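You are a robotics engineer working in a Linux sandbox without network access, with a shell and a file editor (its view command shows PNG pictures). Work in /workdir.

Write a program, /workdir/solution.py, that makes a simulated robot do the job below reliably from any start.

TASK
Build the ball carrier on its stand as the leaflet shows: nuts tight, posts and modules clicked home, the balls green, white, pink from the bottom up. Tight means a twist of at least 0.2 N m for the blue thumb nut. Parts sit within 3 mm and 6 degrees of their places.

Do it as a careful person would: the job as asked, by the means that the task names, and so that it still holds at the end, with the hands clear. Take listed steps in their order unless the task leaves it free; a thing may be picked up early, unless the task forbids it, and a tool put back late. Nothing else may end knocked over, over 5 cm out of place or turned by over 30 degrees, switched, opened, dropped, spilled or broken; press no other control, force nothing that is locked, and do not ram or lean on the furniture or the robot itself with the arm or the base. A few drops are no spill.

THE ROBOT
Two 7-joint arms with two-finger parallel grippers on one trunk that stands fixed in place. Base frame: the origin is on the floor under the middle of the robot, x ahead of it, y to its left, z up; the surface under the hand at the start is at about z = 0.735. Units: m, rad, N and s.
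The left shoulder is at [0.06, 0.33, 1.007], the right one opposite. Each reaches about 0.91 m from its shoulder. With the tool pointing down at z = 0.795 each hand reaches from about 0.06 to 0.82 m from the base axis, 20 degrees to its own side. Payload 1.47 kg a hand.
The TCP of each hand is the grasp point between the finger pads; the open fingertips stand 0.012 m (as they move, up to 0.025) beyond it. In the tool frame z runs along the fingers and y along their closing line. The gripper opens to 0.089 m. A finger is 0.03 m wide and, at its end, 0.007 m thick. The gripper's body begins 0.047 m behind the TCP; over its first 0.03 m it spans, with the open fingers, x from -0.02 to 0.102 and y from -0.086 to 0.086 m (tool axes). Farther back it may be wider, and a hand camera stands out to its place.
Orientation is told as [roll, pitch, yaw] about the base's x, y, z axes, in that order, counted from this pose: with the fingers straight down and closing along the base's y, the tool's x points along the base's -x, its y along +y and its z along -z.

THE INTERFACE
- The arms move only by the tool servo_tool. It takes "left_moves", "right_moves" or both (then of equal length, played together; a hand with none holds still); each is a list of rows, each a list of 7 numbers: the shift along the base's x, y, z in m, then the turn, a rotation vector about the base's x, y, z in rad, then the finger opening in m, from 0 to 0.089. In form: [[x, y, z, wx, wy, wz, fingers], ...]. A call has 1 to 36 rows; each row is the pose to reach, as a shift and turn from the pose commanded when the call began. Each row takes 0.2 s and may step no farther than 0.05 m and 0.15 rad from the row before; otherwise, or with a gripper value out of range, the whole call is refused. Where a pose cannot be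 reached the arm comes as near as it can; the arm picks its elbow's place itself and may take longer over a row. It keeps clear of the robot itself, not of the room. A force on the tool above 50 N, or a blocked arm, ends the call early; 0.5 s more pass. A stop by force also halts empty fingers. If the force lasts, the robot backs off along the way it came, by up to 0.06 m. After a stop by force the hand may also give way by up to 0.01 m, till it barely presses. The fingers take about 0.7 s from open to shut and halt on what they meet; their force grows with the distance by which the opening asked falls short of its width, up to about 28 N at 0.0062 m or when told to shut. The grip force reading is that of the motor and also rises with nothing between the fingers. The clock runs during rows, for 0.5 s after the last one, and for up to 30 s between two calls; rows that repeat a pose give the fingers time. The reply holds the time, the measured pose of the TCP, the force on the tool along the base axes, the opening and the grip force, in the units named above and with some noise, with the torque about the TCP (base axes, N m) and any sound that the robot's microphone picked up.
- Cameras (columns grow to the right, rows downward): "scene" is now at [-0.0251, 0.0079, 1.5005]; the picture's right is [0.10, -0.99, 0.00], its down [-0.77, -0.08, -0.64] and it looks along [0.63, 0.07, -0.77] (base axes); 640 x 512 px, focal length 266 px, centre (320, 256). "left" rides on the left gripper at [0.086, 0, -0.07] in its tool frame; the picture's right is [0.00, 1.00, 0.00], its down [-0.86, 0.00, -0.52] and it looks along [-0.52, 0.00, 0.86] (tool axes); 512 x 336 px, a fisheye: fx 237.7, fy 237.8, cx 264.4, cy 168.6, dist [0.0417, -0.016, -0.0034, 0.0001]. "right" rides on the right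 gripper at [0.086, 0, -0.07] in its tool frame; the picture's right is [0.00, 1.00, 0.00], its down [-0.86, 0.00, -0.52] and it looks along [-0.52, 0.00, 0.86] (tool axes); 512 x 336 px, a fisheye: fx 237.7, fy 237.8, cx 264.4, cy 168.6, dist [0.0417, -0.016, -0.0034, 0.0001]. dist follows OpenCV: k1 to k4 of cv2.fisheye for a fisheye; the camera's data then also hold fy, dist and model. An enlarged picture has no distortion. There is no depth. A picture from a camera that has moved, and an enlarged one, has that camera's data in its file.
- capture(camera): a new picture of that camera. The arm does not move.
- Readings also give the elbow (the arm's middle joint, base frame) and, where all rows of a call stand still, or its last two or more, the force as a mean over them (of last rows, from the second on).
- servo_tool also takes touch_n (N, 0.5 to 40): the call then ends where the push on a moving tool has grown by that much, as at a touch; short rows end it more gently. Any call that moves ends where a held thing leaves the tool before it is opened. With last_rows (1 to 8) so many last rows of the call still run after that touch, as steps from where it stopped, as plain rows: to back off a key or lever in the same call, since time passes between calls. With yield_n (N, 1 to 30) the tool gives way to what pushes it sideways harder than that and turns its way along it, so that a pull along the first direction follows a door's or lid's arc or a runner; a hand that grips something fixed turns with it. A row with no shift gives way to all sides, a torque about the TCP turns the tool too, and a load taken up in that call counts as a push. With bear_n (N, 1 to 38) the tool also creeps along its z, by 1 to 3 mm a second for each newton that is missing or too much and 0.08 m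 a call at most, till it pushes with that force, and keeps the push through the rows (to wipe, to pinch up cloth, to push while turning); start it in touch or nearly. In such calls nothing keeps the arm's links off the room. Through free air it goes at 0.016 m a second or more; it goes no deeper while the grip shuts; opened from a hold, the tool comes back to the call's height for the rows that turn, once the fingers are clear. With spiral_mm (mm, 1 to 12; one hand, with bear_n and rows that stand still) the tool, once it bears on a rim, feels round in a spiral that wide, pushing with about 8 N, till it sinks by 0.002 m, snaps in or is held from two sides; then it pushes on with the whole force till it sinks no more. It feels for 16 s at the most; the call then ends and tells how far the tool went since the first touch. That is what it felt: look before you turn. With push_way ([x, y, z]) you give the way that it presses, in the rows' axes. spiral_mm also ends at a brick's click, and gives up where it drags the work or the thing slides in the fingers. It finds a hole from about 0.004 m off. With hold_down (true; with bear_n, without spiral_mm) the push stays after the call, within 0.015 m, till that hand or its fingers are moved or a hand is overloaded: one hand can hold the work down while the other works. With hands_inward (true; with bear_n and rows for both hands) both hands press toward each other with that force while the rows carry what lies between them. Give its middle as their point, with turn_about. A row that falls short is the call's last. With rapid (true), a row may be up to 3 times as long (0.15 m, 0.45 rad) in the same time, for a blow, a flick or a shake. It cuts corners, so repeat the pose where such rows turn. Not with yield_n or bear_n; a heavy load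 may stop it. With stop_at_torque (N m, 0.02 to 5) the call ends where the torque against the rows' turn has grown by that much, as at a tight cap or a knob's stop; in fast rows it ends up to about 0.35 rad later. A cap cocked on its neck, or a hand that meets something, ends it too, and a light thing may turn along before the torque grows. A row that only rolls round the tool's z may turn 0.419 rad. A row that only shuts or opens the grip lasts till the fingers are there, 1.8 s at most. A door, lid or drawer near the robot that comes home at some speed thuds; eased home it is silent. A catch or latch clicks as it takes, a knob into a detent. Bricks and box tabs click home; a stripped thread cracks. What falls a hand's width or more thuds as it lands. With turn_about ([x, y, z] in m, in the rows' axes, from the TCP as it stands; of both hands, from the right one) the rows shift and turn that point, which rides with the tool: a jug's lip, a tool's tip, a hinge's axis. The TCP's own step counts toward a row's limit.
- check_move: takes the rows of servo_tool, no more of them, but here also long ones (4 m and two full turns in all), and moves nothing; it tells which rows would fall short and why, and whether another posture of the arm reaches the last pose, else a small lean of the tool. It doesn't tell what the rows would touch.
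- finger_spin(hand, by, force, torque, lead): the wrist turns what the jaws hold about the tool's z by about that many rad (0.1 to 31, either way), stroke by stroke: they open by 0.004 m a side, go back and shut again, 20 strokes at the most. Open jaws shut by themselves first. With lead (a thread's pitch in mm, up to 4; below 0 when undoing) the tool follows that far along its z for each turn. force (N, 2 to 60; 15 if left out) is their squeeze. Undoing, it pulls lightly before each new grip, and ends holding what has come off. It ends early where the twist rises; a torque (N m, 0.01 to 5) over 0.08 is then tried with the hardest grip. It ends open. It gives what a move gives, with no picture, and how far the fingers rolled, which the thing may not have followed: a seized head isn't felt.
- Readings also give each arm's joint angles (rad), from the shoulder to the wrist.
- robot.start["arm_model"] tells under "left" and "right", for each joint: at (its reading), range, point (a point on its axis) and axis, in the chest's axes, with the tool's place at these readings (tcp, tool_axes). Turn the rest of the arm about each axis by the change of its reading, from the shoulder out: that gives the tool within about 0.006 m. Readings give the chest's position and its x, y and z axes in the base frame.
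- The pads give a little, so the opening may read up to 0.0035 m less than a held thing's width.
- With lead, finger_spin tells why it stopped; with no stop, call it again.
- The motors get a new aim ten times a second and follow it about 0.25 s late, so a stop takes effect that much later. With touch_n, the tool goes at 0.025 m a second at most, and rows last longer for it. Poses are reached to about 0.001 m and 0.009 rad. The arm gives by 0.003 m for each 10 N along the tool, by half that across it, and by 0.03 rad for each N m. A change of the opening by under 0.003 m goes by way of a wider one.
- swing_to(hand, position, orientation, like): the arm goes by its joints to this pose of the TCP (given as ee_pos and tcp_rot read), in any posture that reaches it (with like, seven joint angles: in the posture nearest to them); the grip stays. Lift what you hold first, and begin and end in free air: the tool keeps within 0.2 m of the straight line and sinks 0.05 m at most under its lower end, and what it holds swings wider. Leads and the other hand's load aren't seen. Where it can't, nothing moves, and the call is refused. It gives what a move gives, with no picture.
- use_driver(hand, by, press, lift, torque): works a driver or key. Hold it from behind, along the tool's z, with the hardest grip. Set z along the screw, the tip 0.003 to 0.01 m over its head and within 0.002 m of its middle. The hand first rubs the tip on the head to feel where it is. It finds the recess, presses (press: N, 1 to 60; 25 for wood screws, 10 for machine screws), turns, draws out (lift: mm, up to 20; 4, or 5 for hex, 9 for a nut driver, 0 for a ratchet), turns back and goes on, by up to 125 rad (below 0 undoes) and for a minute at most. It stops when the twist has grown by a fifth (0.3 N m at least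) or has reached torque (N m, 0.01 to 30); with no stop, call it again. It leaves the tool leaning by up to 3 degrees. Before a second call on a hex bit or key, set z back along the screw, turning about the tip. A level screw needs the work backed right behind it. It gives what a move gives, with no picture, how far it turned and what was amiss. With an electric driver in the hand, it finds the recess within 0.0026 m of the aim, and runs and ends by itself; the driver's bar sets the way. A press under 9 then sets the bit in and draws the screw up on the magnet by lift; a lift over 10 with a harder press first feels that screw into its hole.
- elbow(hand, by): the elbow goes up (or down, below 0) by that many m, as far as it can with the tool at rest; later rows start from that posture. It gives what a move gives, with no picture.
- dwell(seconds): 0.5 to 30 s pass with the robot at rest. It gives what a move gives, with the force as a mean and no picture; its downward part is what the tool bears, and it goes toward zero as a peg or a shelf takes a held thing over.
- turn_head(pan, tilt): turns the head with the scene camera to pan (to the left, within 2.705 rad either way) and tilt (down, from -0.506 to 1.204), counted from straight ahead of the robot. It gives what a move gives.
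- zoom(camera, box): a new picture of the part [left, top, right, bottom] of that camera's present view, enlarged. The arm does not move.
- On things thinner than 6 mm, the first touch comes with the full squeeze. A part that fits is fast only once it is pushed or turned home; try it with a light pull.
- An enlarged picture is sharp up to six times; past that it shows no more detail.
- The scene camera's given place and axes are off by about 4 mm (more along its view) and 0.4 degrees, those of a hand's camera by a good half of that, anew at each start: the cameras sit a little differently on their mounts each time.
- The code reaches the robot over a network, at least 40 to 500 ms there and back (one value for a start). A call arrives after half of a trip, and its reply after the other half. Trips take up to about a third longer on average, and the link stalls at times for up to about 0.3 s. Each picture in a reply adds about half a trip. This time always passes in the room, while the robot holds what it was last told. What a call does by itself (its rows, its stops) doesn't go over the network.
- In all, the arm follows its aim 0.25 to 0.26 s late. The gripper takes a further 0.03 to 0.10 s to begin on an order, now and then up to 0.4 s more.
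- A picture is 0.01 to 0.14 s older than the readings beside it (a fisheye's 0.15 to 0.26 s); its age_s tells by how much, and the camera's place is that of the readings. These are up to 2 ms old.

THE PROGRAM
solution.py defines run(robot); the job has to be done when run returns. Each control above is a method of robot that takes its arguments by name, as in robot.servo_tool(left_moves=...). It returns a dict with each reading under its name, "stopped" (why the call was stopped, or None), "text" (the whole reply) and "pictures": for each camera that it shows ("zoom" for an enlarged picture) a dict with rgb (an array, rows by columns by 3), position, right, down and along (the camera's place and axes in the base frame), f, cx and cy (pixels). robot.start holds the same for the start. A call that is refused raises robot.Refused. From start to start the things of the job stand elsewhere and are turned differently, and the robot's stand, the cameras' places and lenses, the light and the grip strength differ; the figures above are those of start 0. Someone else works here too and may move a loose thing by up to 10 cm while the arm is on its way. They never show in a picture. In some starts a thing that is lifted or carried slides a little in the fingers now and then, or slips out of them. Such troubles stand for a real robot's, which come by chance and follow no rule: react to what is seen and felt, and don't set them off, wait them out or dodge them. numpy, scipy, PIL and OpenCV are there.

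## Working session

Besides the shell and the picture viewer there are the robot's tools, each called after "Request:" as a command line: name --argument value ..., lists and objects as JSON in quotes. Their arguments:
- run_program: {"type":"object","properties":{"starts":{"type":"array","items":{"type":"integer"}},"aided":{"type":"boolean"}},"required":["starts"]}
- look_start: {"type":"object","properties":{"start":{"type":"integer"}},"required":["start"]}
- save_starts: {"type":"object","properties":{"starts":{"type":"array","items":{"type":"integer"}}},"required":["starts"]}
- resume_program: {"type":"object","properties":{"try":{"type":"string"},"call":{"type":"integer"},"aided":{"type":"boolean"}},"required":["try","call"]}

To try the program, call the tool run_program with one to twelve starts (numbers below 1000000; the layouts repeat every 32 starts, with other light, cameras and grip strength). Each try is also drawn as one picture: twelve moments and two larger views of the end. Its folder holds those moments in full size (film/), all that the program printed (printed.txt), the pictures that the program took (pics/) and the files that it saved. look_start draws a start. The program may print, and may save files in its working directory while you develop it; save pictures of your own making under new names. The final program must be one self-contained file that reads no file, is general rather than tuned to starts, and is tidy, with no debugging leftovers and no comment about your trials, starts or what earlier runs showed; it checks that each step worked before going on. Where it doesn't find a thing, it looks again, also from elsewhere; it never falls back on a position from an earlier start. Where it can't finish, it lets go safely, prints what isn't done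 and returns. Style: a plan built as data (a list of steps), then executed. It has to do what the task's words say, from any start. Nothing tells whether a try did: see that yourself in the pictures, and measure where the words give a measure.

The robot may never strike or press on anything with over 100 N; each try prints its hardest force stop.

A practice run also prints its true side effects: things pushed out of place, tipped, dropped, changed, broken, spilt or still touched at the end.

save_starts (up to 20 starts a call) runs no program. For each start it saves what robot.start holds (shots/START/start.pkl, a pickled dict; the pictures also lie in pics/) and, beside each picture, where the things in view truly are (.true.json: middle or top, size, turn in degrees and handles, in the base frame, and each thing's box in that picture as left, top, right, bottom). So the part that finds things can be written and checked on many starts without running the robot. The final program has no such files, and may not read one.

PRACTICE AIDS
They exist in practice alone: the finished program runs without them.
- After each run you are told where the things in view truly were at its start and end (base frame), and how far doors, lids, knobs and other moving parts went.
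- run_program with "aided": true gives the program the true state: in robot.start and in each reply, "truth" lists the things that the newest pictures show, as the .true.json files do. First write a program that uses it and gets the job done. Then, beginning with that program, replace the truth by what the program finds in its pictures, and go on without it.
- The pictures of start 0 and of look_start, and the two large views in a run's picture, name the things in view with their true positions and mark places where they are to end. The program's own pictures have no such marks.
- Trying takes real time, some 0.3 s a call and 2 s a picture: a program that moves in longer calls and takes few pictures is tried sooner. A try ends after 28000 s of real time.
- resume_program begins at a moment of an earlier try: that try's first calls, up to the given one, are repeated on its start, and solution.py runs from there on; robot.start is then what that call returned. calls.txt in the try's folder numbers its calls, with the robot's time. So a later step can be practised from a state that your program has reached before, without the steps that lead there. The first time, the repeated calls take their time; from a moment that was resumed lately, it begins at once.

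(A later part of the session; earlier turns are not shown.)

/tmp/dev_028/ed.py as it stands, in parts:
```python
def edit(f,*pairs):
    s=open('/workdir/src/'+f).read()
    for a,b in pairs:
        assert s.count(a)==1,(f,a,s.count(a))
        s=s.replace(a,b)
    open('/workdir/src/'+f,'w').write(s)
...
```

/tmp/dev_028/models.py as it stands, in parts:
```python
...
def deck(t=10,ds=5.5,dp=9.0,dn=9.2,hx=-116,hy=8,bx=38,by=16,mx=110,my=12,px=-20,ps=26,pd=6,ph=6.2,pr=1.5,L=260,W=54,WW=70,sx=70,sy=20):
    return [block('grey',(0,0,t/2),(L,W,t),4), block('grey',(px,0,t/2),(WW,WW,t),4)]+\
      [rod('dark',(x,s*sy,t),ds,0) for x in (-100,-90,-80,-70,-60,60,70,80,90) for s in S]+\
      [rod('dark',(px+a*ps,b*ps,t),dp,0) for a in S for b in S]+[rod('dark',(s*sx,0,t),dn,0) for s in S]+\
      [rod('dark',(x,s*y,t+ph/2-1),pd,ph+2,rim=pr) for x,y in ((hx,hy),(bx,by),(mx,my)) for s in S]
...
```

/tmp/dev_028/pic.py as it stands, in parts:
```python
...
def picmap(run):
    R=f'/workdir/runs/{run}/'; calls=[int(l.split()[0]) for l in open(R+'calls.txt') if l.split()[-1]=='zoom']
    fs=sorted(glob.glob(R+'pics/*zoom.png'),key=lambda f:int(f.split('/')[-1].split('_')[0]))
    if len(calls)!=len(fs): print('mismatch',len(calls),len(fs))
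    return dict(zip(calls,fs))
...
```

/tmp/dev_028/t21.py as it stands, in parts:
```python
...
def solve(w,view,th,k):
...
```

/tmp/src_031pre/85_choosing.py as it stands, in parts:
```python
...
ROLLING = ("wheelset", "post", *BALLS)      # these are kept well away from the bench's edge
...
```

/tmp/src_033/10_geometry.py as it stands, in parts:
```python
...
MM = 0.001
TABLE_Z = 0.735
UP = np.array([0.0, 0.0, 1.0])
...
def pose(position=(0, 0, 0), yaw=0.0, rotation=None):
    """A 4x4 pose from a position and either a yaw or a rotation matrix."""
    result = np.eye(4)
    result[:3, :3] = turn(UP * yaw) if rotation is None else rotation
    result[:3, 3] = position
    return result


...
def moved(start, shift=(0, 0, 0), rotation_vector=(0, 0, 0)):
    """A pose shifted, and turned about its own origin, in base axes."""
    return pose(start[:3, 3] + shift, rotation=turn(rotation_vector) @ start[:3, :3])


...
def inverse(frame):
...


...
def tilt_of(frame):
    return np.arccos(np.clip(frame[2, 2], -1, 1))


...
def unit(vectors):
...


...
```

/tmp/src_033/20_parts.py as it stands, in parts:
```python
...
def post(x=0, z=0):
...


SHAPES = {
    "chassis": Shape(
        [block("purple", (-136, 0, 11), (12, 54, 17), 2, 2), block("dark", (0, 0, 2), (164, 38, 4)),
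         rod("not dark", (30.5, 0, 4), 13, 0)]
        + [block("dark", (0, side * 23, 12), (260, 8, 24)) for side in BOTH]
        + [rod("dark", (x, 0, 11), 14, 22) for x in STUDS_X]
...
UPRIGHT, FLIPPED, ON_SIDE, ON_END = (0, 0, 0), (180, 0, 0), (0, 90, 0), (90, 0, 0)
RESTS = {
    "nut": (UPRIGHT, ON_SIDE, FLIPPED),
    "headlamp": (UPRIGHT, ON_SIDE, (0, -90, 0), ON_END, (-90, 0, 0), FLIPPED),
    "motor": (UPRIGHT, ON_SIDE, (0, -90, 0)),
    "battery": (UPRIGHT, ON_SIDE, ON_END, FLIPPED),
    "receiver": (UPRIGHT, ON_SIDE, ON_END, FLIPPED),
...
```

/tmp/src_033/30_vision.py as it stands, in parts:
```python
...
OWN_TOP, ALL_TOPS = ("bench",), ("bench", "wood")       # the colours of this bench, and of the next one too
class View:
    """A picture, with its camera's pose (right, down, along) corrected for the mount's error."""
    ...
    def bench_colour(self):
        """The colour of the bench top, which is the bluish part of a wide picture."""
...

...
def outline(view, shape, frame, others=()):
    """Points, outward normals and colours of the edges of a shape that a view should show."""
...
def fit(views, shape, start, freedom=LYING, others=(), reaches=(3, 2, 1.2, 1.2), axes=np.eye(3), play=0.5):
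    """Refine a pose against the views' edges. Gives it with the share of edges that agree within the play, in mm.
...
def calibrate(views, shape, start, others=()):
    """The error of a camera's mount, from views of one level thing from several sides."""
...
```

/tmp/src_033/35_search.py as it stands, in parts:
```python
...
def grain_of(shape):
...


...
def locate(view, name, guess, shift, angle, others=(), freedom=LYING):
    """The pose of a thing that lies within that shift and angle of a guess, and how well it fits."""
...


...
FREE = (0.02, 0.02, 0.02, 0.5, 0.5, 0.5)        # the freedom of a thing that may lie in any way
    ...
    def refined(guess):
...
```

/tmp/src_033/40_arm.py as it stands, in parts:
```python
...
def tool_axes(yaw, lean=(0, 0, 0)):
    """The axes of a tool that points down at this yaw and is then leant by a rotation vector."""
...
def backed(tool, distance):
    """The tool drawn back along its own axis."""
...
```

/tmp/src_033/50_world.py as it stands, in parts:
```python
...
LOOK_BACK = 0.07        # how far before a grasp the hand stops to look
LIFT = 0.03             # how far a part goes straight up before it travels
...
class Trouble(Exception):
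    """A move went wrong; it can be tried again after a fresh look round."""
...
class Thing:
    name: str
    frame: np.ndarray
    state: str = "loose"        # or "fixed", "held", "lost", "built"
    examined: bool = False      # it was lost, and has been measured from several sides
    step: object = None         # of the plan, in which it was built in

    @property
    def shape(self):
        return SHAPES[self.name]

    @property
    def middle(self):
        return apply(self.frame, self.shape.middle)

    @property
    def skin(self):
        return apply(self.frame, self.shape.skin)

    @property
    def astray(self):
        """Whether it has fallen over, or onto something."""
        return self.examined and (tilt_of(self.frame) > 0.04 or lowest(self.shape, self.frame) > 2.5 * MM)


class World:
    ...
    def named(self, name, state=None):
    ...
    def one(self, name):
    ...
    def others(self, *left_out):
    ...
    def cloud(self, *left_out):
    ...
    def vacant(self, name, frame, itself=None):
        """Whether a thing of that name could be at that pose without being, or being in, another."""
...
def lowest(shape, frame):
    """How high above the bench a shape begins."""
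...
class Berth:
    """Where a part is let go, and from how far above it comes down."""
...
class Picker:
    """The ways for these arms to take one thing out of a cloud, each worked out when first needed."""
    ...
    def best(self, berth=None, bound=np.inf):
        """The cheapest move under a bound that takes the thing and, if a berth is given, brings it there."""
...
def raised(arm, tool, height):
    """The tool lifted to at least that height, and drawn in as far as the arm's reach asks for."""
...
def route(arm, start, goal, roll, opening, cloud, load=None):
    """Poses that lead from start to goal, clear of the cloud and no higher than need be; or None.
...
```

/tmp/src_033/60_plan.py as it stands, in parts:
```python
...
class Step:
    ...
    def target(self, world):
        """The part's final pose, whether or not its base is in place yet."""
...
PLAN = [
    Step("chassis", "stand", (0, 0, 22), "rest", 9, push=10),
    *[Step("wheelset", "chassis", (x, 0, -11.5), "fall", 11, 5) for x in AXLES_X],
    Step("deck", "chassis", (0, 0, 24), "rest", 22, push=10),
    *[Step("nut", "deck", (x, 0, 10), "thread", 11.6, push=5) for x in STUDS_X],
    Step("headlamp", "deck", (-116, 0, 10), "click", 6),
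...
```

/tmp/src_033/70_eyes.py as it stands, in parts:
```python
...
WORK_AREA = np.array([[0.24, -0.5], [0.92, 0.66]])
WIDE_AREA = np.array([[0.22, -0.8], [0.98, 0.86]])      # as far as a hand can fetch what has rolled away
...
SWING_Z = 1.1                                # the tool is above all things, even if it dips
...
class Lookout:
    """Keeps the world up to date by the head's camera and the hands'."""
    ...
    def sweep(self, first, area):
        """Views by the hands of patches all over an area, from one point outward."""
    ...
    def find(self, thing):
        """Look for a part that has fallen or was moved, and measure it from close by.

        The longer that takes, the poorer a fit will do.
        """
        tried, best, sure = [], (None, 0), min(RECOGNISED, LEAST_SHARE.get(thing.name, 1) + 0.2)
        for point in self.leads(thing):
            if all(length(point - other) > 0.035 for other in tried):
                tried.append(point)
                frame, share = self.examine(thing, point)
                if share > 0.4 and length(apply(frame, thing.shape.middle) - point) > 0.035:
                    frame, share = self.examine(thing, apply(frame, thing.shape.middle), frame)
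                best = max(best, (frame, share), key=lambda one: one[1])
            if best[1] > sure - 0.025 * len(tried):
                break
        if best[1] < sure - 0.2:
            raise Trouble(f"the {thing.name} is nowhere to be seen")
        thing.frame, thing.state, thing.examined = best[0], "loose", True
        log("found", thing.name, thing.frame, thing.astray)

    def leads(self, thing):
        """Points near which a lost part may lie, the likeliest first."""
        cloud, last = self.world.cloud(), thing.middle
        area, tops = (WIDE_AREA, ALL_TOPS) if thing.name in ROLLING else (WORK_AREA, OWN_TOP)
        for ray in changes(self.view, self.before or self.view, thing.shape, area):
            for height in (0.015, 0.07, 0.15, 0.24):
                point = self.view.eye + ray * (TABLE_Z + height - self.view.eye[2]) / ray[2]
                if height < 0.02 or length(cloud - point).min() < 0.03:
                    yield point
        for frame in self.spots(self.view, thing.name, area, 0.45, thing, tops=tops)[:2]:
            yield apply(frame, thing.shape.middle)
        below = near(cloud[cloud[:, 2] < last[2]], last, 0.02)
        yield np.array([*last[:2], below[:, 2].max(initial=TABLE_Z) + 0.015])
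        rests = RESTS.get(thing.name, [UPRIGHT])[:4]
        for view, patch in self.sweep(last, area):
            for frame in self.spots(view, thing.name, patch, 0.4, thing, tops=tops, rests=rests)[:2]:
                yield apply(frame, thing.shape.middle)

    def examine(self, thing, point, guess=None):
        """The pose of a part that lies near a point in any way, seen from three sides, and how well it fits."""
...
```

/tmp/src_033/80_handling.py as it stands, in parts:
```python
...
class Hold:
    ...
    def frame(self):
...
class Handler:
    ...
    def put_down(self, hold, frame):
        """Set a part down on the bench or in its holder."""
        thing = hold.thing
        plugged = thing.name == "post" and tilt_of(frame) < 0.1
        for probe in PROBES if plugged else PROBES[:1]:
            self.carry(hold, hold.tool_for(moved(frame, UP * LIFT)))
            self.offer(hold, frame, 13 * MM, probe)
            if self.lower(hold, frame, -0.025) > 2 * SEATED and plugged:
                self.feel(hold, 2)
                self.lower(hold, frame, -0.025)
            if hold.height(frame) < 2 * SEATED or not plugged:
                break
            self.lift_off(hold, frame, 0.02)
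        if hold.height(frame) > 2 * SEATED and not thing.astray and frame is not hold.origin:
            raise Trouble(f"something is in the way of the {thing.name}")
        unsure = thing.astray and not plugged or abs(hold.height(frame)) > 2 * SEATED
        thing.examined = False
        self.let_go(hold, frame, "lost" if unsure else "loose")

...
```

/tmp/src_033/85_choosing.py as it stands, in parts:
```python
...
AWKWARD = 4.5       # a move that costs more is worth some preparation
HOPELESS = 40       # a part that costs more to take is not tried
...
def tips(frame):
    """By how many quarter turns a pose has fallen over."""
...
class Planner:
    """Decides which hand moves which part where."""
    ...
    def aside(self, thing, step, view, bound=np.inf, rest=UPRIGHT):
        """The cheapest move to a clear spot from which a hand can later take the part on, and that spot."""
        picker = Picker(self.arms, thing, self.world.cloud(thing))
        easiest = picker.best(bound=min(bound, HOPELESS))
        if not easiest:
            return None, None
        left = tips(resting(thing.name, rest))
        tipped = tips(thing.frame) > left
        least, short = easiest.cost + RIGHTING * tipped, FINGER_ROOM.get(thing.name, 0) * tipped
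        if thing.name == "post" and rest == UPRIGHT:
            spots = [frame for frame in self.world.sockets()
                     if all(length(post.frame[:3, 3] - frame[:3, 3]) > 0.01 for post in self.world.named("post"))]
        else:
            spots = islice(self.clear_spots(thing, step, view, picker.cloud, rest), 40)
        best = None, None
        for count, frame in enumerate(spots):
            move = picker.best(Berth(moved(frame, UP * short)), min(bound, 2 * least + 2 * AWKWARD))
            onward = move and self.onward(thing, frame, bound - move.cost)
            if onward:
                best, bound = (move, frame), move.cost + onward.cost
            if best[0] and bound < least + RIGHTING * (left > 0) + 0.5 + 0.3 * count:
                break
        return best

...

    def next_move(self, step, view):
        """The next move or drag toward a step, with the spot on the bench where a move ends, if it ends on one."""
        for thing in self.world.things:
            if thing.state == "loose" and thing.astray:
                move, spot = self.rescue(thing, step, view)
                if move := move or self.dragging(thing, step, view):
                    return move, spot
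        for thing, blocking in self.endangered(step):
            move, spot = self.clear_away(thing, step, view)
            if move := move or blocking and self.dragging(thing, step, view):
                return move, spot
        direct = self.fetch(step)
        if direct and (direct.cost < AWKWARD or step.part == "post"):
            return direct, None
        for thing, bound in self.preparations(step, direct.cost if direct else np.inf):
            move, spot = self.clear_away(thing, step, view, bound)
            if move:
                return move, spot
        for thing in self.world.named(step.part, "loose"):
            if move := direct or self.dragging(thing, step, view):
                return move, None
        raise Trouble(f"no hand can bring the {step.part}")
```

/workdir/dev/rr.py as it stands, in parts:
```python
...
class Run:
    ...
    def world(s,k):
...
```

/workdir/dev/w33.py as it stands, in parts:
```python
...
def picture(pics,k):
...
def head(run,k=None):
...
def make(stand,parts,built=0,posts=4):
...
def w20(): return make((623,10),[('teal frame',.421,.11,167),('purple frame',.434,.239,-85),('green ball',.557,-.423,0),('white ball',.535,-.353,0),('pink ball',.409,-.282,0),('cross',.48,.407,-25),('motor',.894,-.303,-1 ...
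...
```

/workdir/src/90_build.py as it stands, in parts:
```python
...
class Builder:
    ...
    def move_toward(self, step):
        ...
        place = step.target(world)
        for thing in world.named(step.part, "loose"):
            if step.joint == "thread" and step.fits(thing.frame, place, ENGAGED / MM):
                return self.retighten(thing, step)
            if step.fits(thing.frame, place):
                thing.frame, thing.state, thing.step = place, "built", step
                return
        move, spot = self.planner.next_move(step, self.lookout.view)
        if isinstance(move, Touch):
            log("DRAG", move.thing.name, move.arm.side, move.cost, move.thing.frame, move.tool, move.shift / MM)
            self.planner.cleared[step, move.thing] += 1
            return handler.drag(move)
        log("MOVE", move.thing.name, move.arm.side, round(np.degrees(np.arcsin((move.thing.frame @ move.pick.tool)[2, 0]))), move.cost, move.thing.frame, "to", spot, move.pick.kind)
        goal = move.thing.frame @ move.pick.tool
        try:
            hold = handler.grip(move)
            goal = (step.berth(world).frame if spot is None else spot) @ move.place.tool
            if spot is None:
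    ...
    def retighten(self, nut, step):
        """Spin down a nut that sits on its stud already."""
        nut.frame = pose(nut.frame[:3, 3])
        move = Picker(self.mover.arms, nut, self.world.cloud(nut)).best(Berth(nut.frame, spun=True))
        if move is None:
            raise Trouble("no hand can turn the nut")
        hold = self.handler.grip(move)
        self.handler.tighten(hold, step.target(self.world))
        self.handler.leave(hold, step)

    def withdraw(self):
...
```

View /tmp/m.png

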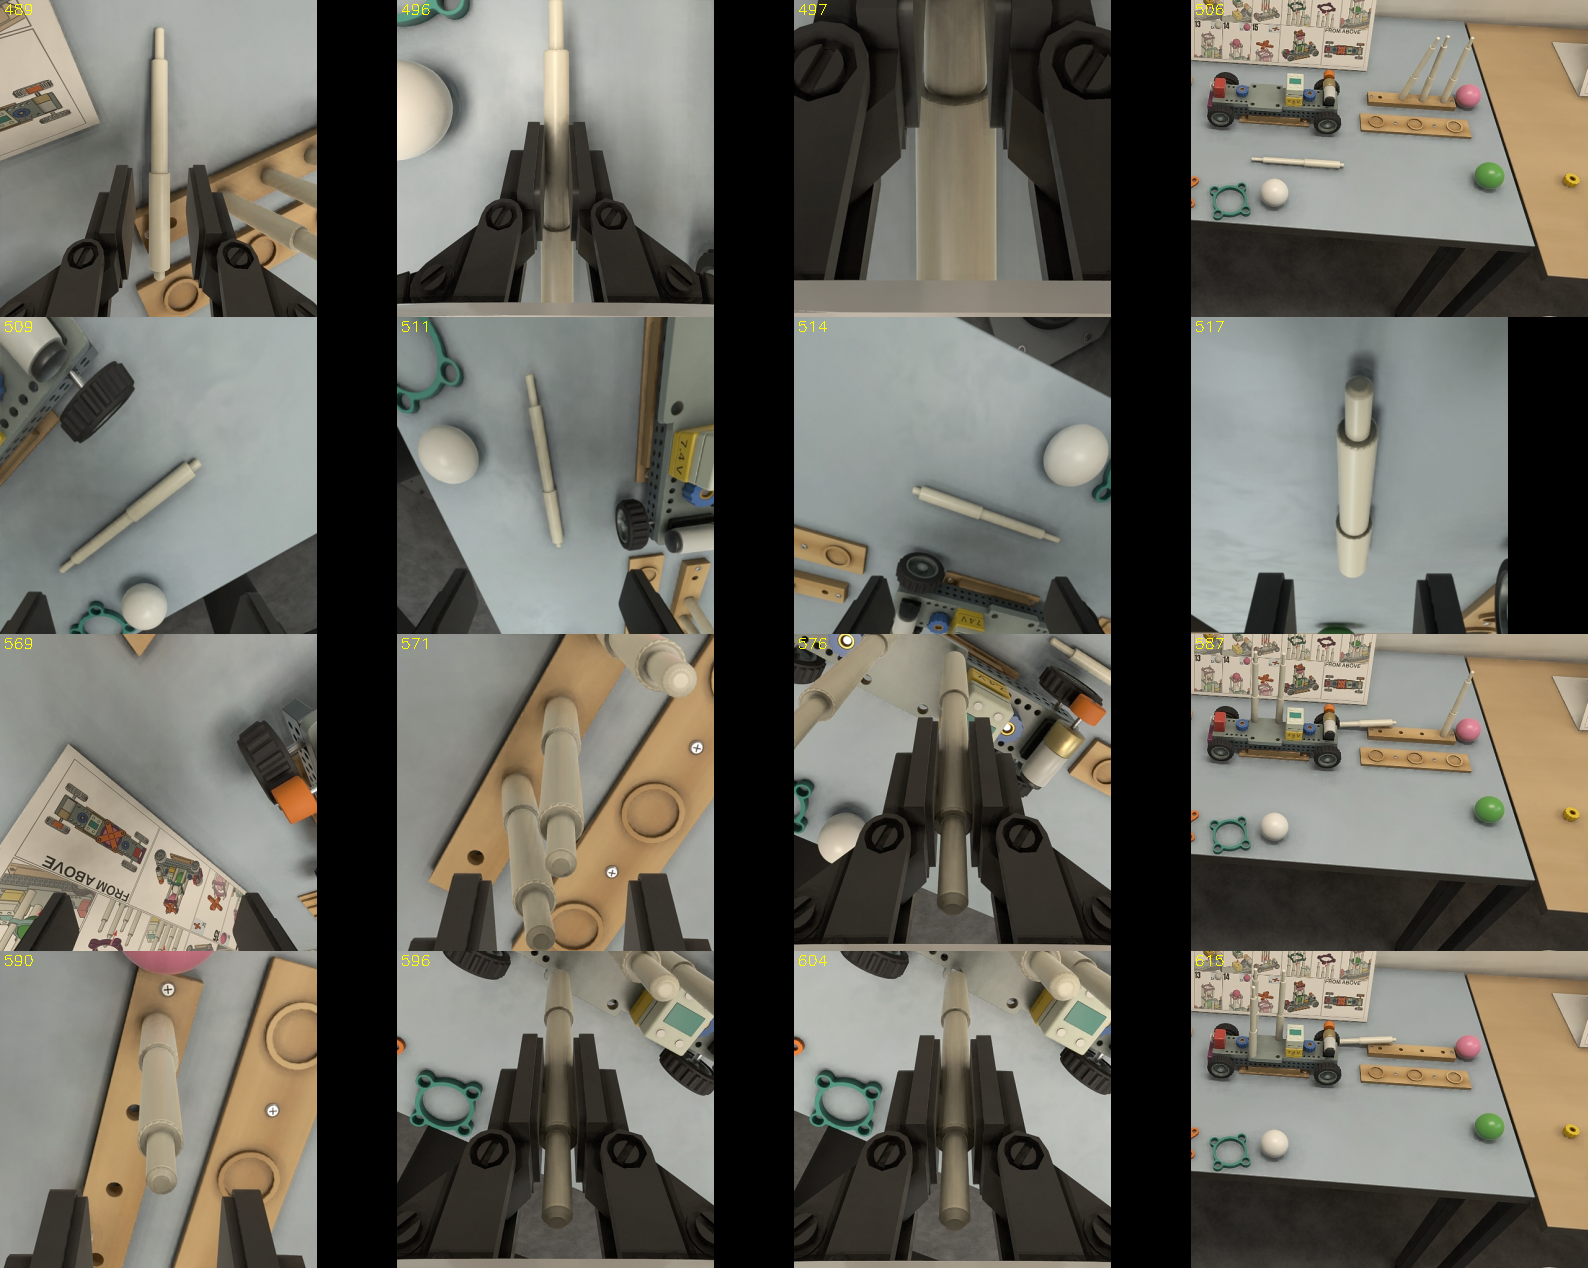

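```bash
cd /workdir; sed -n 60,168p src/35_search.py; sed -n 135,258p src/30_vision.py
```

```text
        for colour, stencil in stencils(view, shape, pose(centre, yaw) @ lying, grain).items():
            if colour not in fields:
                fields[colour] = view.sample(np.full(len(grid), colour), grid, 1) * open_to_view
            total += cv2.filter2D(fields[colour], -1, stencil, borderType=cv2.BORDER_CONSTANT)
        scores.append(total)
    best_yaw, scores = np.argmax(scores, 0), np.max(scores, 0)
    cells = np.argwhere((scores >= cv2.dilate(scores, np.ones((11, 11)))) & (scores > 0.12))
    return [(pose(grid[cell] - middle, yaws[best_yaw[cell]]) @ lying, float(scores[cell]))
            for cell in sorted(map(tuple, cells), key=lambda cell: -scores[cell])[:count]]


def both_ways(name, frame):
    """A pose, and the same turned end for end where that looks different."""
    ways = (0, np.pi) if folds_of(name, frame) == 1 else (0,)
    return [turned(frame, SHAPES[name].middle, UP * yaw) for yaw in ways]


def search(view, name, centre, half_spans, others=(), count=5, tops=OWN_TOP, rests=(UPRIGHT,)):
    """The likeliest poses of a thing on an area of the bench, best first, with scores from 0 to 1.

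    Given the colours of bench tops, it leaves out what lies beyond their edges.
    """
    def heeded(grid):
        return ~view.covered(grid, others) & (view.over_bench(grid - UP * shape.middle[2], tops) if tops else True)

    shape, found = SHAPES[name], []
    for rest in rests:
        for peak, score in peaks(view, name, np.array([*centre[:2], TABLE_Z]), half_spans, count, rest, heeded):
            frame, share = max((locate(view, LOOKS.get(name, name), guess, 4 * grain_of(shape), yaw_pitch(shape), others)
                                for guess in both_ways(name, peak)), key=lambda tried: tried[1])
            found.append((frame, float(np.sqrt(share * score))))
    return sorted(found, key=lambda one: -one[1])


def locate(view, name, guess, shift, angle, others=(), freedom=LYING):
    """The pose of a thing that lies within that shift and angle of a guess, and how well it fits."""
    shape = SHAPES[name]
    guess = match(view, shape, guess, shift, angle * spread(1, 1, 5) if folds_of(name, guess) else [0], others)
    reach = max(view.pixel_size(guess[:3, 3]) / MM, 0.8)
    return fit([view], shape, guess, freedom, others, np.array([3.5, 2.2, 1.5, 1.5]) * reach)


def facing(views, name, frame):
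    """A part's pose; a headlamp's is turned round if its glittering lens shows on the other side."""
    def glitter(view, frame):
        lens = apply(frame, LENS)
        rays = unit(view.eye - lens)
        seen = (SHAPES[name].struck(frame, lens + 3 * MM * rays, rays) < 0) & view.shows(lens)
        return (view.sample(np.full(len(lens), "chrome"), lens) - 0.25) @ seen

    ways = [frame, frame @ pose(yaw=np.pi)]
    return max(ways, key=lambda way: sum(glitter(view, way) for view in views)) if name == "headlamp" else frame


FREE = (0.02, 0.02, 0.02, 0.5, 0.5, 0.5)        # the freedom of a thing that may lie in any way


def sketches(views, name, point, span):
    """Rough poses, best first, of a thing that lies near a point in any way."""
    shape, found = SHAPES[name], []
    grain, floor = grain_of(shape), max(point[2] - 0.04, TABLE_Z)
    for view, rest, level in product(views, [*RESTS.get(name, [UPRIGHT]), *PROPS.get(name, ())], (floor, floor + 0.04)):
        for peak, _ in peaks(view, name, np.array([*point[:2], level]), (span, span), 2, rest):
            ray = view.eye - apply(peak, shape.middle)
            shifts = np.arange(max(-0.03, TABLE_Z - level), 0.03, 0.7 * grain)[:, None] * ray / ray[2]
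            for frame in both_ways(name, peak):
                scores = sum(contrast(each, shape, frame, shifts, (), 1.2 * grain) for each in views)
                found.append((scores.max(), rest, moved(frame, shifts[scores.argmax()])))
    kept = []
    for _, rest, frame in sorted(found, key=lambda one: -one[0]):
        alike = [other for other_rest, other in kept if other_rest == rest]
        if len(alike) < 5 and all(length(apply(frame, shape.hull) - apply(other, shape.hull)).max() > 2 * grain
                                  for other in alike):
            kept.append((rest, frame))
    return [frame for _, frame in kept]


def reconstruct(views, name, guesses, others, credit):
    """The pose, in all six degrees, that best explains several views; with its share of agreeing edges.

    credit tells of a pose how likely a thing is to lie so, from 0 to 1.
    """
    shape = SHAPES[name]
    reaches = [*np.array([2.5, 1.8, 1.2]) * grain_of(shape) / MM, 2, 1.2, 1.2]
    _, across, along = np.eye(3)[np.argsort(shape.high - shape.low)]

    def refined(guess):
        frame = fit(views, shape, guess, FREE, (), reaches[:3])[0]
        frame, share = fit(views, shape, frame, FREE, others, reaches[2:])
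        edges = sum(len(outline(view, shape, frame, others)[0]) for view in views)
        return max(share - 0.2, 0) ** 2 * edges * credit(frame), frame

    def rolled(frame):
        flipped = turned(frame, shape.middle, frame[:3, :3] @ across * np.pi)
        return [turned(each, shape.middle, frame[:3, :3] @ along * roll) for each in (frame, flipped)
                for roll in (np.arange(8) * np.pi / 4 if name in FOLDS else [0])][1:]

    def tipped(frame, angle):
        return [turned(frame, shape.middle, turn(UP * (yaw + yaw_of(frame))) @ [angle, 0, 0])
                for yaw in np.arange(4) * np.pi / 2]

    tried = sorted(map(refined, guesses), key=lambda one: -one[0])
    for variants in (partial(tipped, angle=0.5), rolled, partial(tipped, angle=0.2)) if name not in BALLS else ():
        tried += [refined(guess) for score, frame in tried[:2] if score > 0 for guess in variants(frame)]
        tried.sort(key=lambda one: -one[0])
    score, frame = tried[0]
    return (frame, fit(views, shape, frame, FREE, others, (2,), play=1.1)[1]) if score > 0 else (None, 0.0)


    tangents, first, second = (v @ frame[:3, :3].T for v in (tangents, first, second))
    rays = unit(cores - view.eye)
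    normals = unit(np.cross(tangents, rays))
    normals *= np.sign(dot(normals, np.where(marks[:, None], second, first + second)))[:, None]
    across = rays - tangents * dot(rays, tangents)[:, None]
    normals = unit(normals - across * (rounding / length(cores - view.eye) / np.maximum(dot(across, across), 0.09))[:, None])
    points = cores + rounding[:, None] * normals
    keep = np.where(marks, dot(first, rays) < -0.2, dot(first, rays) * dot(second, rays) < 0)
    keep &= (colours != "shade") | (dot(first, rays) < -0.6) & (view.pixel_size(frame[:3, 3]) < 0.5 * MM)
    keep &= view.shows(points, 5)
    points, normals, rays, colours, marks = (v[keep] for v in (points, normals, rays, colours, marks))
    beside = points + np.where(marks[:, None], -1.5 * rays, 0.8 * normals) * MM
    keep = shape.struck(frame, beside, -rays) < 0
    behind = shape.struck(frame, beside, rays)
    backdrop = np.where(behind < 0, "", shape.solid_colours[behind])
    keep &= marks | np.where(np.char.startswith(colours, "not "), np.char.add("not ", backdrop) == colours, backdrop != colours)
    for other, other_frame in [*others, *view.jaws]:
        keep[keep] = other.struck(other_frame, (beside - 2 * MM * rays)[keep], -rays[keep]) < 0
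    return points[keep], normals[keep], colours[keep]


def edge_offsets(view, points, normals, colours, reach):
    """How far along each normal the colour ends in the picture, and how clearly."""
    step = max(0.7 * view.pixel_size(points.mean(0)), 0.1 * MM)
    count = int(reach / step) + 2
    gap = max(2, int(round(0.35 * MM / step)))
    offsets = np.arange(-count - gap, count + gap + 1) * step
    values = view.sample(colours, points[:, None] + offsets[:, None] * normals[:, None])
    drops = sum(values[:, gap - k:-gap - k] - np.roll(values, -k, 1)[:, gap:-gap]
                for k in range(1, gap + 1)) / gap
    offsets = offsets[gap:-gap]
    best = np.argmax(drops * (1 - 0.4 * (offsets / offsets[-1]) ** 2), axis=1)
    inner = np.clip(best, 1, len(offsets) - 2)
    before, peak, after = (drops[np.arange(len(points)), inner + k] for k in (-1, 0, 1))
    shift = np.clip((before - after) / np.minimum(2 * (before - 2 * peak + after), -1e-6), -1, 1)
    return offsets[inner] + shift * step, np.clip((peak - 0.06) / 0.12, 0, 1) * (best == inner)


def robust_step(jacobian, offsets, weights, scale, spread_of, away):
    """Least squares that ignores outliers, with each unknown held to its prior by spread_of."""
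    prior = np.diag((0.3 * MM / np.asarray(spread_of)) ** 2)
    step = np.zeros(len(prior))
    for widen in (3, 2, 1.4, 1, 1):
        trust = weights * np.clip(1 - ((offsets - jacobian @ step) / (scale * widen)) ** 2, 0, 1) ** 2
        step = np.linalg.solve(jacobian.T @ (trust[:, None] * jacobian) + prior,
                               jacobian.T @ (trust * offsets) - prior @ away)
    return step


LYING = (1, 1, 1e-5, 1e-5, 1e-5, 1)      # how freely a fit may shift and turn a thing


def fit(views, shape, start, freedom=LYING, others=(), reaches=(3, 2, 1.2, 1.2), axes=np.eye(3), play=0.5):
    """Refine a pose against the views' edges. Gives it with the share of edges that agree within the play, in mm.

    freedom holds the spread allowed along and about the given axes.
    """
    frame, away = start, np.zeros(6)
    for reach in reaches:
        rows, offsets, weights, tolerance = [], [], [], play * MM
        for view in views:
            points, normals, colours = outline(view, shape, frame, others)
            if len(points):
                found, clear = edge_offsets(view, points, normals, colours, reach * MM)
                rows.append(np.hstack([normals @ axes, np.cross(points - frame[:3, 3], normals) @ axes]))
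                offsets.append(found)
                weights.append(clear)
                tolerance = max(tolerance, view.pixel_size(frame[:3, 3]))
        if sum(map(len, rows)) < 12:
            return start, 0.0
        rows, offsets, weights = map(np.concatenate, (rows, offsets, weights))
        step = robust_step(rows, offsets, weights, max(reach * MM / 2, tolerance), freedom, away)
        frame, away = moved(frame, axes @ step[:3], axes @ step[3:]), away + step
    return frame, float(np.mean(weights * (np.abs(offsets - rows @ step) < tolerance)))


def contrast(view, shape, frame, shifts, others, grain):
    """For each shift of a shape, how well its edges part its colours from the rest, from 0 to 1."""
    points, normals, colours = outline(view, shape, frame, others)
    few = np.flatnonzero(colours != "shade")[::len(points) // 160 + 1]
    if len(few) < 12:
        return np.zeros(len(shifts))
    blur = round(0.6 * grain / view.pixel_size(frame[:3, 3]) * 2) / 2
    points, normals, colours = points[few, None] + shifts, normals[few, None], colours[few]
    drops = view.sample(colours, points - grain * normals, blur) - view.sample(colours, points + grain * normals, blur)
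    return np.clip(drops, -0.2, 0.5).mean(0) * 2


def match(view, shape, guess, shift, yaws=(0.0,), others=()):
    """The best pose among level shifts and yaws round a guess."""
    grain = max(shift / 9, 1.3 * view.pixel_size(guess[:3, 3]))
    line = np.arange(-np.ceil(shift / grain), np.ceil(shift / grain) + 1) * grain
    shifts = np.stack(np.meshgrid(line, line, [0.0]), -1).reshape(-1, 3)
    frames = [turned(guess, shape.middle, UP * yaw) for yaw in yaws]
    scores = np.array([contrast(view, shape, frame, shifts, others, grain) for frame in frames])
    row, column = np.unravel_index(scores.argmax(), scores.shape)
    return moved(frames[row], shifts[column]) if scores.max() > 0 else guess


def calibrate(views, shape, start, others=()):
    """The error of a camera's mount, from views of one level thing from several sides."""
    mount, frame, away = np.eye(4), start, np.zeros(9)
    spread_of = [1, 1, 1] + [5 * MM] * 3 + [0.01] * 3
    own = [fit([view], shape, match(view, shape, start, 9 * MM, np.radians([-2, 0, 2]), others),
               (1, 1, 3 * MM, 1e-5, 1e-5, 1), others)[0] for view in views]
    for stage in range(5):
        rows, offsets, weights = [], [], []
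        for view, own_frame in zip(views, own):
            seen_at = own_frame if stage == 0 else frame
            points, normals, colours = outline(view, shape, seen_at, others)
            found, clear = edge_offsets(view, points, normals, colours, 1.2 * MM)
            modelled = apply(frame @ inverse(seen_at), points)
            axes = view.frame[:3, :3]
            rows.append(np.hstack([normals[:, :2], np.cross(points - frame[:3, 3], normals)[:, 2:],
                                   -normals @ axes, -np.cross(points - view.eye, normals) @ axes]))
            offsets.append(found + dot(points - modelled, normals))
            weights.append(clear)
        rows, offsets, weights = map(np.concatenate, (rows, offsets, weights))
        step = robust_step(rows, offsets, weights, (6 if stage == 0 else 0.6) * MM, spread_of, away)
        frame, away = moved(frame, [*step[:2], 0], UP * step[2]), away + step
        mount = mount @ pose(step[3:6], rotation=turn(step[6:]))
        for view in views:
            view.remount(mount)
    return mount, frame, float(np.mean(weights * (np.abs(offsets - rows @ step) < 0.5 * MM)))
```

```bash
cd /workdir; cat >> dev/w33.py <<'EOF'
class Final:
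    """views of a final-build run, with the hands' cameras calibrated again"""
    def __init__(s,run,deck):
        s.pics=picmap(run); ks=[k for k in sorted(s.pics) if picture(s.pics,k)['position'][2]<1.4][:8]; s.cal={}
        yaw=np.radians(deck[2]); f=pose([deck[0],deck[1],TABLE_Z],yaw)
        for side,kk in (('right',ks[:4]),('left',ks[4:])):
            vs=[s.raw(k) for k in kk]; b=np.median([v.bench_colour() for v in vs],0)
            for v in vs: v.bench=b
            st=locate(vs[0],'deck',f,0.025,0.05)[0]; m,fr,sh=calibrate(vs,SHAPES['deck'],st); s.cal[side]=(m,b); print(side,'calibrated',round(sh,2))
    def raw(s,k,m=None,b=None,w=89):
        p=picture(s.pics,k); v=View(p,m,b); return v
    def view(s,k,side):
        return s.raw(k,*s.cal[side])
EOF
cat > /tmp/d4.py <<'EOF'
exec(open('/workdir/dev/w33.py').read())
F=Final('033_start30',(0.583,-0.161,-93))
w,fv=make((673,11),[('pink ball',.742,-.411,0)],11,4)
posts=w.named('post','loose'); print([(p.frame[:3,3]/MM).round() for p in posts])
w.things.remove(posts[3]); th=posts[2]; th.state='lost'
def show(f): return (f[:3,3]/MM).round(1), np.degrees(np.arccos(f[2,2])).round(1), f[:2,2].round(2)
class M: arms=None
L=Lookout(None,w,M); L.view=head('033_start30',544)
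for ks in ((547,550,553),(555,557,560),(562,564,566)):
    it=iter([F.view(k,'right') for k in ks]); L.peek=lambda *a,**k: next(it)
    t0=time.time(); f,sh=L.examine(th,th.middle); print(ks,sh,f is not None and show(f),round(time.time()-t0))
v=F.view(538,'right'); o=w.others(th)
for fr in ((1,1,MM,0.02,0.02,1e-5),(MM,MM,MM,0.2,0.2,1e-5)):
    f,sh=locate(v,'post',th.frame,4*MM,0,o,fr); print(sh,show(f))
EOF
python /tmp/d4.py
```

```text
right calibrated 0.99
left calibrated 0.81
[array([ 731., -358.,  750.]), array([ 731., -312.,  750.]), array([ 731., -266.,  750.]), array([ 731., -220.,  750.])]Traceback (most recent call last):
  File "/tmp/d4.py", line 11, in <module>
    t0=time.time(); f,sh=L.examine(th,th.middle); print(ks,sh,f is not None and show(f),round(time.time()-t0))
                         ~~~~~~~~~^^^^^^^^^^^^^^
  File "/workdir/src/70_eyes.py", line 290, in examine
    log("examine", name, point / MM, len(views), share, frame, keep(views, name, point, self.world))
                                                               ^^^^
NameError: name 'keep' is not defined
```

```bash
cd /workdir; echo "def keep(*a): pass" >> dev/w33.py; python /tmp/d4.py
```

```text
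right calibrated 0.99
left calibrated 0.81
[array([ 731., -358.,  750.]), array([ 731., -312.,  750.]), array([ 731., -266.,  750.]), array([ 731., -220.,  750.])]
(547, 550, 553) 0.8507041931152344 (array([ 733.7, -267.3,  756.8]), np.float64(9.0), array([-0.03, -0.15])) 15
(555, 557, 560) 0.5094438195228577 (array([ 825.5, -191. ,  746. ]), np.float64(79.2), array([ 0.97, -0.13])) 12
(562, 564, 566) 0.6130142211914062 (array([ 726.2, -446.9,  781.5]), np.float64(50.8), array([0.07, 0.77])) 11
0.09194830060005188 (array([ 732.2, -266.6,  750. ]), np.float64(0.3), array([-0.01, -0.  ]))
0.1135748028755188 (array([ 732.1, -266.6,  750.1]), np.float64(3.2), array([ 0.02, -0.05]))
```

```bash
cd /workdir; cat > /tmp/d4.py <<'EOF'
exec(open('/workdir/dev/w33.py').read())
F=Final('033_start30',(0.583,-0.161,-93))
w,fv=make((673,11),[('pink ball',.742,-.411,0)],11,4)
posts=w.named('post','loose')
w.things.remove(posts[3]); th=posts[2]; th.state='lost'
def show(f): return (f[:3,3]/MM).round(1), np.degrees(np.arccos(f[2,2])).round(1), f[:2,2].round(2)
class M: arms=None
L=Lookout(None,w,M); L.view=head('033_start30',544); L.before=head('033_start30',535)
def centre(ks):
    A=np.zeros((3,3)); b=np.zeros(3)
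    for k in ks:
        v=F.view(k,'right'); p=v.picture; h,wd=v.rgb.shape[:2]
        d=unit(v.frame[:3,:3]@[(wd/2-p['cx'])/p['f'],(h/2-p['cy'])/p['f'],1]); P=np.eye(3)-np.outer(d,d); A+=P; b+=P@v.eye
    return np.linalg.solve(A,b)
g=None
for ks in ((547,550,553),(555,557,560),(564,566,569)):
    c=centre(ks)
    it=iter([F.view(k,'right') for k in ks]); L.peek=lambda *a,**k: next(it)
    t0=time.time(); f,sh=L.examine(th,c,g); print(ks,(c/MM).round(),sh,f is not None and show(f),round(time.time()-t0))
    g=f if g is None else None
    if ks[0]==547: first=f
vs=[F.view(k,'right') for k in (555,557,560)]
print(fit(vs,th.shape,first,FREE,w.others(th),(2,1.2,1.2),play=1.1)[1], [len(outline(v,th.shape,first,w.others(th))[0]) for v in vs])
th.frame,th.state,th.examined=first,'loose',True
P=Planner(w,arms); m,s=P.next_move(PLAN[11],fv); print(type(m).__name__,m.thing is th,m.cost,s)
EOF
python /tmp/d4.py
```

```text
right calibrated 0.99
left calibrated 0.81
(547, 550, 553) [ 739. -253.  678.] 0.8507041931152344 (array([ 733.7, -267.3,  756.8]), np.float64(9.0), array([-0.03, -0.15])) 15
(555, 557, 560) [ 715. -282.  745.] 0.2965119183063507 (array([ 732.5, -265.9,  764.5]), np.float64(37.8), array([ 0.2 , -0.58])) 15
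(564, 566, 569) [846. -76. 645.] 0.7017971277236938 (array([ 859.7, -191.8,  794. ]), np.float64(52.7), array([ 0.8 , -0.01])) 13
0.8147111535072327 [189, 155, 199]
Move True 2.1221841520943707 None
```

```bash
cd /workdir; sed -n 1,40p src/10_geometry.py; cat > /tmp/e.py <<'EOF'
exec(open('/workdir/dev/ed.py').read())
edit('35_search.py',('''    def refined(guess):
        frame = fit(views, shape, guess, FREE, (), reaches[:3])[0]
''','''    def refined(guess, rough=True):
        frame = fit(views, shape, guess, FREE, (), reaches[:3])[0] if rough else guess
'''),('''    tried = sorted(map(refined, guesses), key=lambda one: -one[0])
''','''    tried = sorted([refined(guesses[0], rough=False), *map(refined, guesses)], key=lambda one: -one[0])
'''),('''    credit tells of a pose how likely a thing is to lie so, from 0 to 1.
''','''    The first guess may be close already. credit tells of a pose how likely a thing is to lie so, from 0 to 1.
'''))
edit('50_world.py',('''    step: object = None         # of the plan, in which it was built in
''','''    doubts: int = 0             # how often it has seemed to lie where no hand gets it
    step: object = None         # of the plan, in which it was built in
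'''))
edit('70_eyes.py',('''        The longer that takes, the poorer a fit will do.
''','''        The longer that takes, the poorer a fit will do; each doubt about the part makes the search last longer.
'''),('''            if best[1] > sure - 0.025 * len(tried):
''','''            if best[1] > sure - 0.025 * len(tried) + 0.1 * thing.doubts:
'''),('''        area, tops = (WIDE_AREA, ALL_TOPS) if thing.name in ROLLING else (WORK_AREA, OWN_TOP)
''','''        area, tops = (WIDE_AREA, ALL_TOPS) if thing.name in ROLLING else (WORK_AREA, OWN_TOP)
        rests = RESTS.get(thing.name, [UPRIGHT])[:4]
'''),('''0.45, thing, tops=tops)[:2]:
''','''0.45, thing, tops=tops, rests=rests[:1])[:2]:
'''),('''        rests = RESTS.get(thing.name, [UPRIGHT])[:4]
        for view, patch in self.sweep(last, area):
''','''        for view, patch in self.sweep(last, area):
'''))
edit('80_handling.py',('''        unsure = thing.astray and not plugged or abs''','''        unsure = (thing.astray or thing.name == "post") and not plugged or abs'''))
edit('85_choosing.py',('''        tipped = tips(thing.frame) > left
''','''        tipped = tips(thing.frame) != left
'''),('''    def next_move(self, step, view):
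        """The next move or drag toward a step, with the spot on the bench where a move ends, if it ends on one."""
        for thing in self.world.things:
            if thing.state == "loose" and thing.astray:
''','''    def barring(self, step):
        """The fewest posts in their holder without which a hand gets at a step's part."""
        posts = [post for post in self.world.named("post", "loose") if step.part != "post" and not post.astray]
        for bound, count, thing in product((AWKWARD, HOPELESS), range(len(posts)), self.world.named(step.part, "loose")):
            for some in combinations(posts, count + 1):
                if Picker(self.arms, thing, self.world.cloud(thing, *some)).best(bound=bound):
                    return some
        return ()

    def next_move(self, step, view):
        """The next move or drag toward a step, if any, with the spot on the bench where it ends, if it ends on one."""
        for thing in self.world.things:
            if thing.state == "loose" and thing.astray and (thing.name != "post" or step.part == "post"):
'''),('''        raise Trouble(f"no hand can bring the {step.part}")
''','''        for post in self.barring(step):
            move, spot = self.aside(post, step, view, rest=ON_SIDE)
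            if move:
                return move, spot
        return None, None
'''))
edit('90_build.py',('''        if isinstance(move, Touch):
''','''        if move is None:
            for thing in world.named(step.part, "loose"):
                thing.state, thing.doubts = "lost", thing.doubts + 1
            raise Trouble(f"no hand can bring the {step.part}")
        if isinstance(move, Touch):
'''))
EOF
python /tmp/e.py; grep -n "Thing(" src/*.py dev/r1.py | cut -c1-140
```

```text
"""Builds the ball carrier on its stand.

PLAN lists the leaflet's steps. The head's camera finds the parts by matching their shapes; the hands'
cameras measure each part again before it is gripped, in the grip, and against the carrier. A step counts
as done once its part has snapped, has come tight or is seen at its place. Parts that are in the way are
set aside first, and parts that have been moved or have fallen are looked for and picked up again.
"""
import re
from collections import Counter
from dataclasses import dataclass, replace
from functools import cached_property, lru_cache, partial, reduce
from heapq import heappop, heappush
from itertools import islice, product, takewhile

import cv2
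import numpy as np
from scipy.spatial import cKDTree
from scipy.spatial.transform import Rotation

MM = 0.001
TABLE_Z = 0.735
UP = np.array([0.0, 0.0, 1.0])


# ---------------------------------------------------------------- geometry

def pose(position=(0, 0, 0), yaw=0.0, rotation=None):
    """A 4x4 pose from a position and either a yaw or a rotation matrix."""
    result = np.eye(4)
    result[:3, :3] = turn(UP * yaw) if rotation is None else rotation
    result[:3, 3] = position
    return result


def turn(rotation_vector):
    return Rotation.from_rotvec(rotation_vector).as_matrix()


def turn_between(start, end):
    """The rotation vector (base axes) that takes one pose's axes to another's."""
src/70_eyes.py:144:        world.things.append(Thing("stand", self.seek("stand"), "fixed"))
src/70_eyes.py:148:            world.things.append(Thing("leaflet", locate(view, "leaflet", frame, 0.02, 0.04)[0], "fixed"))
src/70_eyes.py:150:            world.things.append(Thing(name, self.seek(name, least=0.47), "fixed"))
src/70_eyes.py:151:        world.things += [Thing("post", frame) for frame in world.sockets()]
src/70_eyes.py:155:                world.things.append(Thing(name, frame, "fixed" if name == "gear" else "loose"))
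src/70_eyes.py:158:            world.things.append(Thing("deck", self.seek("deck")))
src/70_eyes.py:165:                world.things.append(Thing(name, self.seek(name)))
```

```bash
cd /workdir; cat > /tmp/e.py <<'EOF'
exec(open('/workdir/dev/ed.py').read())
edit('10_geometry.py',('import islice, product','import combinations, islice, product'))
edit('85_choosing.py',('''range(len(posts)), self.world.named(step.part, "loose")):
            for some in combinations(posts, count + 1):
''','''range(len(posts) + 1), self.world.named(step.part, "loose")):
            for some in combinations(posts, count):
'''))
EOF
python /tmp/e.py; cat >> dev/w33.py <<'EOF'
def play(w,view,steps,quiet=False):
    P=Planner(w,arms)
    for st in steps:
        for i in range(10):
            t0=time.time(); m,s=P.next_move(st,view)
            if m is None: print(st.part,'NONE'); return False
            th=m.thing
            if isinstance(m,Touch):
                print(st.part,'| drag',th.name,(m.shift/MM).round(),round(m.cost,1)); th.frame=moved(th.frame,m.shift); P.cleared[st,th]+=1; continue
            berth=st.berth(w) if s is None else Berth(s)
            pick=th.frame@m.pick.tool; park=pose([0.27,m.arm.sign*0.54,SWING_Z],rotation=tool_axes(m.arm.sign*2.6)); look=backed(pick,LOOK_BACK)
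            r0=route(m.arm,raised(m.arm,look,SWING_Z),look,None,m.opening,w.cloud())
            r=route(m.arm,moved(pick,UP*LIFT),moved(berth.frame@m.place.tool,UP*berth.hover),None,m.pick.width,w.cloud(th),(th.shape,inverse(m.pick.tool)))
            if not quiet or s is not None or not r or not r0 or m.cost>4: print(st.part,'|',th.name,m.arm.side,round(m.cost,1),(th.frame[:3,3]/MM).round(),'->',None if s is None else ((s[:3,3]/MM).round(),s[:3,2].round(1)),[float(x) for x in m.pick.kind],'' if r0 else 'NOWAY','' if r else 'NOROUTE','%.0fs'%(time.time()-t0))
            if s is None: break
            th.frame=s; P.cleared[st,th]+=1; th.examined=tilt_of(s)>0.1
        th.frame=st.target(w); th.state='built'; th.step=st
    return True
EOF
cat > /tmp/d5.py <<'EOF'
exec(open('/workdir/dev/w33.py').read())
w,v=w20(); play(w,v,PLAN[7:14])
EOF
python /tmp/d5.py | cut -c1-200; python /tmp/d4.py | cut -c1-200
```

```text
motor | post right 22.4 [ 681. -313.  750.] -> (array([503., 143., 743.]), array([-0., -1.,  0.])) [0.0, 0.0, 0.0, -50.0, 10.2, 4.8]   29s
motor | post left 22.1 [ 681. -267.  750.] -> (array([ 463., -143.,  743.]), array([0., 1., 0.])) [0.0, 0.0, 0.0, 50.0, -10.2, 4.8]   28s
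motor | motor right 5.1 [ 887. -292.  735.] -> None [2.0, 270.0, 28.0, 10.0, 0.0, 4.5]   3s
battery | battery right 0.0 [ 515. -309.  735.] -> None [0.0, 0.0, 0.0, 0.0, 0.0, 10.0]   2s
receiver | receiver left 0.0 [ 416. -182.  735.] -> None [0.0, 0.0, 0.0, 0.0, 0.0, 9.0]   3s
post | post right 21.5 [503. 143. 743.] -> None [0.0, 0.0, 0.0, -50.0, 10.2, 4.8]   2s
post | post left 21.5 [ 463. -143.  743.] -> None [0.0, 0.0, 0.0, 50.0, -10.2, 4.8]   3s
post | post right 0.9 [ 681. -221.  750.] -> None [0.0, 0.0, 0.0, -10.0, -0.0, 20.0]   2s
post | post right 0.0 [ 681. -359.  750.] -> None [0.0, 0.0, 0.0, 0.0, 0.0, 20.0]   5s
right calibrated 0.99
left calibrated 0.81
(547, 550, 553) [ 739. -253.  678.] 0.8507591485977173 (array([ 733.7, -267.3,  756.7]), np.float64(9.0), array([-0.03, -0.15])) 18
(555, 557, 560) [ 715. -282.  745.] 0.2965119183063507 (array([ 732.5, -265.9,  764.5]), np.float64(37.8), array([ 0.2 , -0.58])) 17
(564, 566, 569) [846. -76. 645.] 0.7017971277236938 (array([ 859.7, -191.8,  794. ]), np.float64(52.7), array([ 0.8 , -0.01])) 14
0.81466144323349 [189, 155, 199]
Move True 2.1217503401299425 None
```

```bash
cd /workdir; sed -n 1,22p src/35_search.py; cat >> /tmp/d4.py <<'EOF'
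print(grain_of(th.shape))
for R in ([1.2*grain_of(th.shape)/MM,2,1.2,1.2],[3,2,1.2,1.2],[2,1.2,1.2]):
    f,sh=fit(vs,th.shape,first,FREE,w.others(th),R); print(R,sh,show(f),lowest(th.shape,f),w.vacant('post',f,th))
EOF
sed -i 's/for ks in ((547,550,553),(555,557,560),(564,566,569)):/for ks in ((547,550,553),):/' /tmp/d4.py; python /tmp/d4.py | cut -c1-200 | tail -4
```

```text
def stitched(left, right):
    """One picture from two overlapping enlargements of the same view."""
    offset = left["cx"] - right["cx"]
    height, width = left["rgb"].shape[:2]
    rgb = cv2.warpAffine(right["rgb"].astype(np.float32), np.float32([[1, 0, offset], [0, 1, 0]]),
                         (int(width + offset), height), flags=cv2.INTER_CUBIC)
    overlap = slice(int(offset) + 2, width)
    rgb *= left["rgb"][:, overlap].mean() / rgb[:, overlap].mean()
    seam = int(width + offset) // 2
    rgb[:, :seam] = left["rgb"][:, :seam]
    return dict(left, rgb=np.clip(rgb, 0, 255))


def level_grid(centre, half_spans, grain):
    xs, ys = (np.arange(-int(half / grain), int(half / grain) + 1) * grain for half in half_spans)
    return centre + np.stack(np.meshgrid(xs, ys, [0.0], indexing="ij"), -1)[:, :, 0]


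def square(middle, half):
    """The area round a point, as its lowest and highest x and y."""
    return np.array([np.subtract(middle[:2], half), np.add(middle[:2], half)])

0.006601662785284647
[7.921995342341576, 2, 1.2, 1.2] 0.851978063583374 (array([ 733.6, -265.5,  751. ]), np.float64(9.2), array([-0.03, -0.16])) 0.006008261368875778 False
[3, 2, 1.2, 1.2] 0.8483946919441223 (array([ 733.6, -265.5,  751. ]), np.float64(9.2), array([-0.03, -0.16])) 0.006001166381737644 False
[2, 1.2, 1.2] 0.8019984364509583 (array([ 733.4, -266.7,  757.6]), np.float64(9.1), array([-0.03, -0.16])) 0.012603049947831013 True
```

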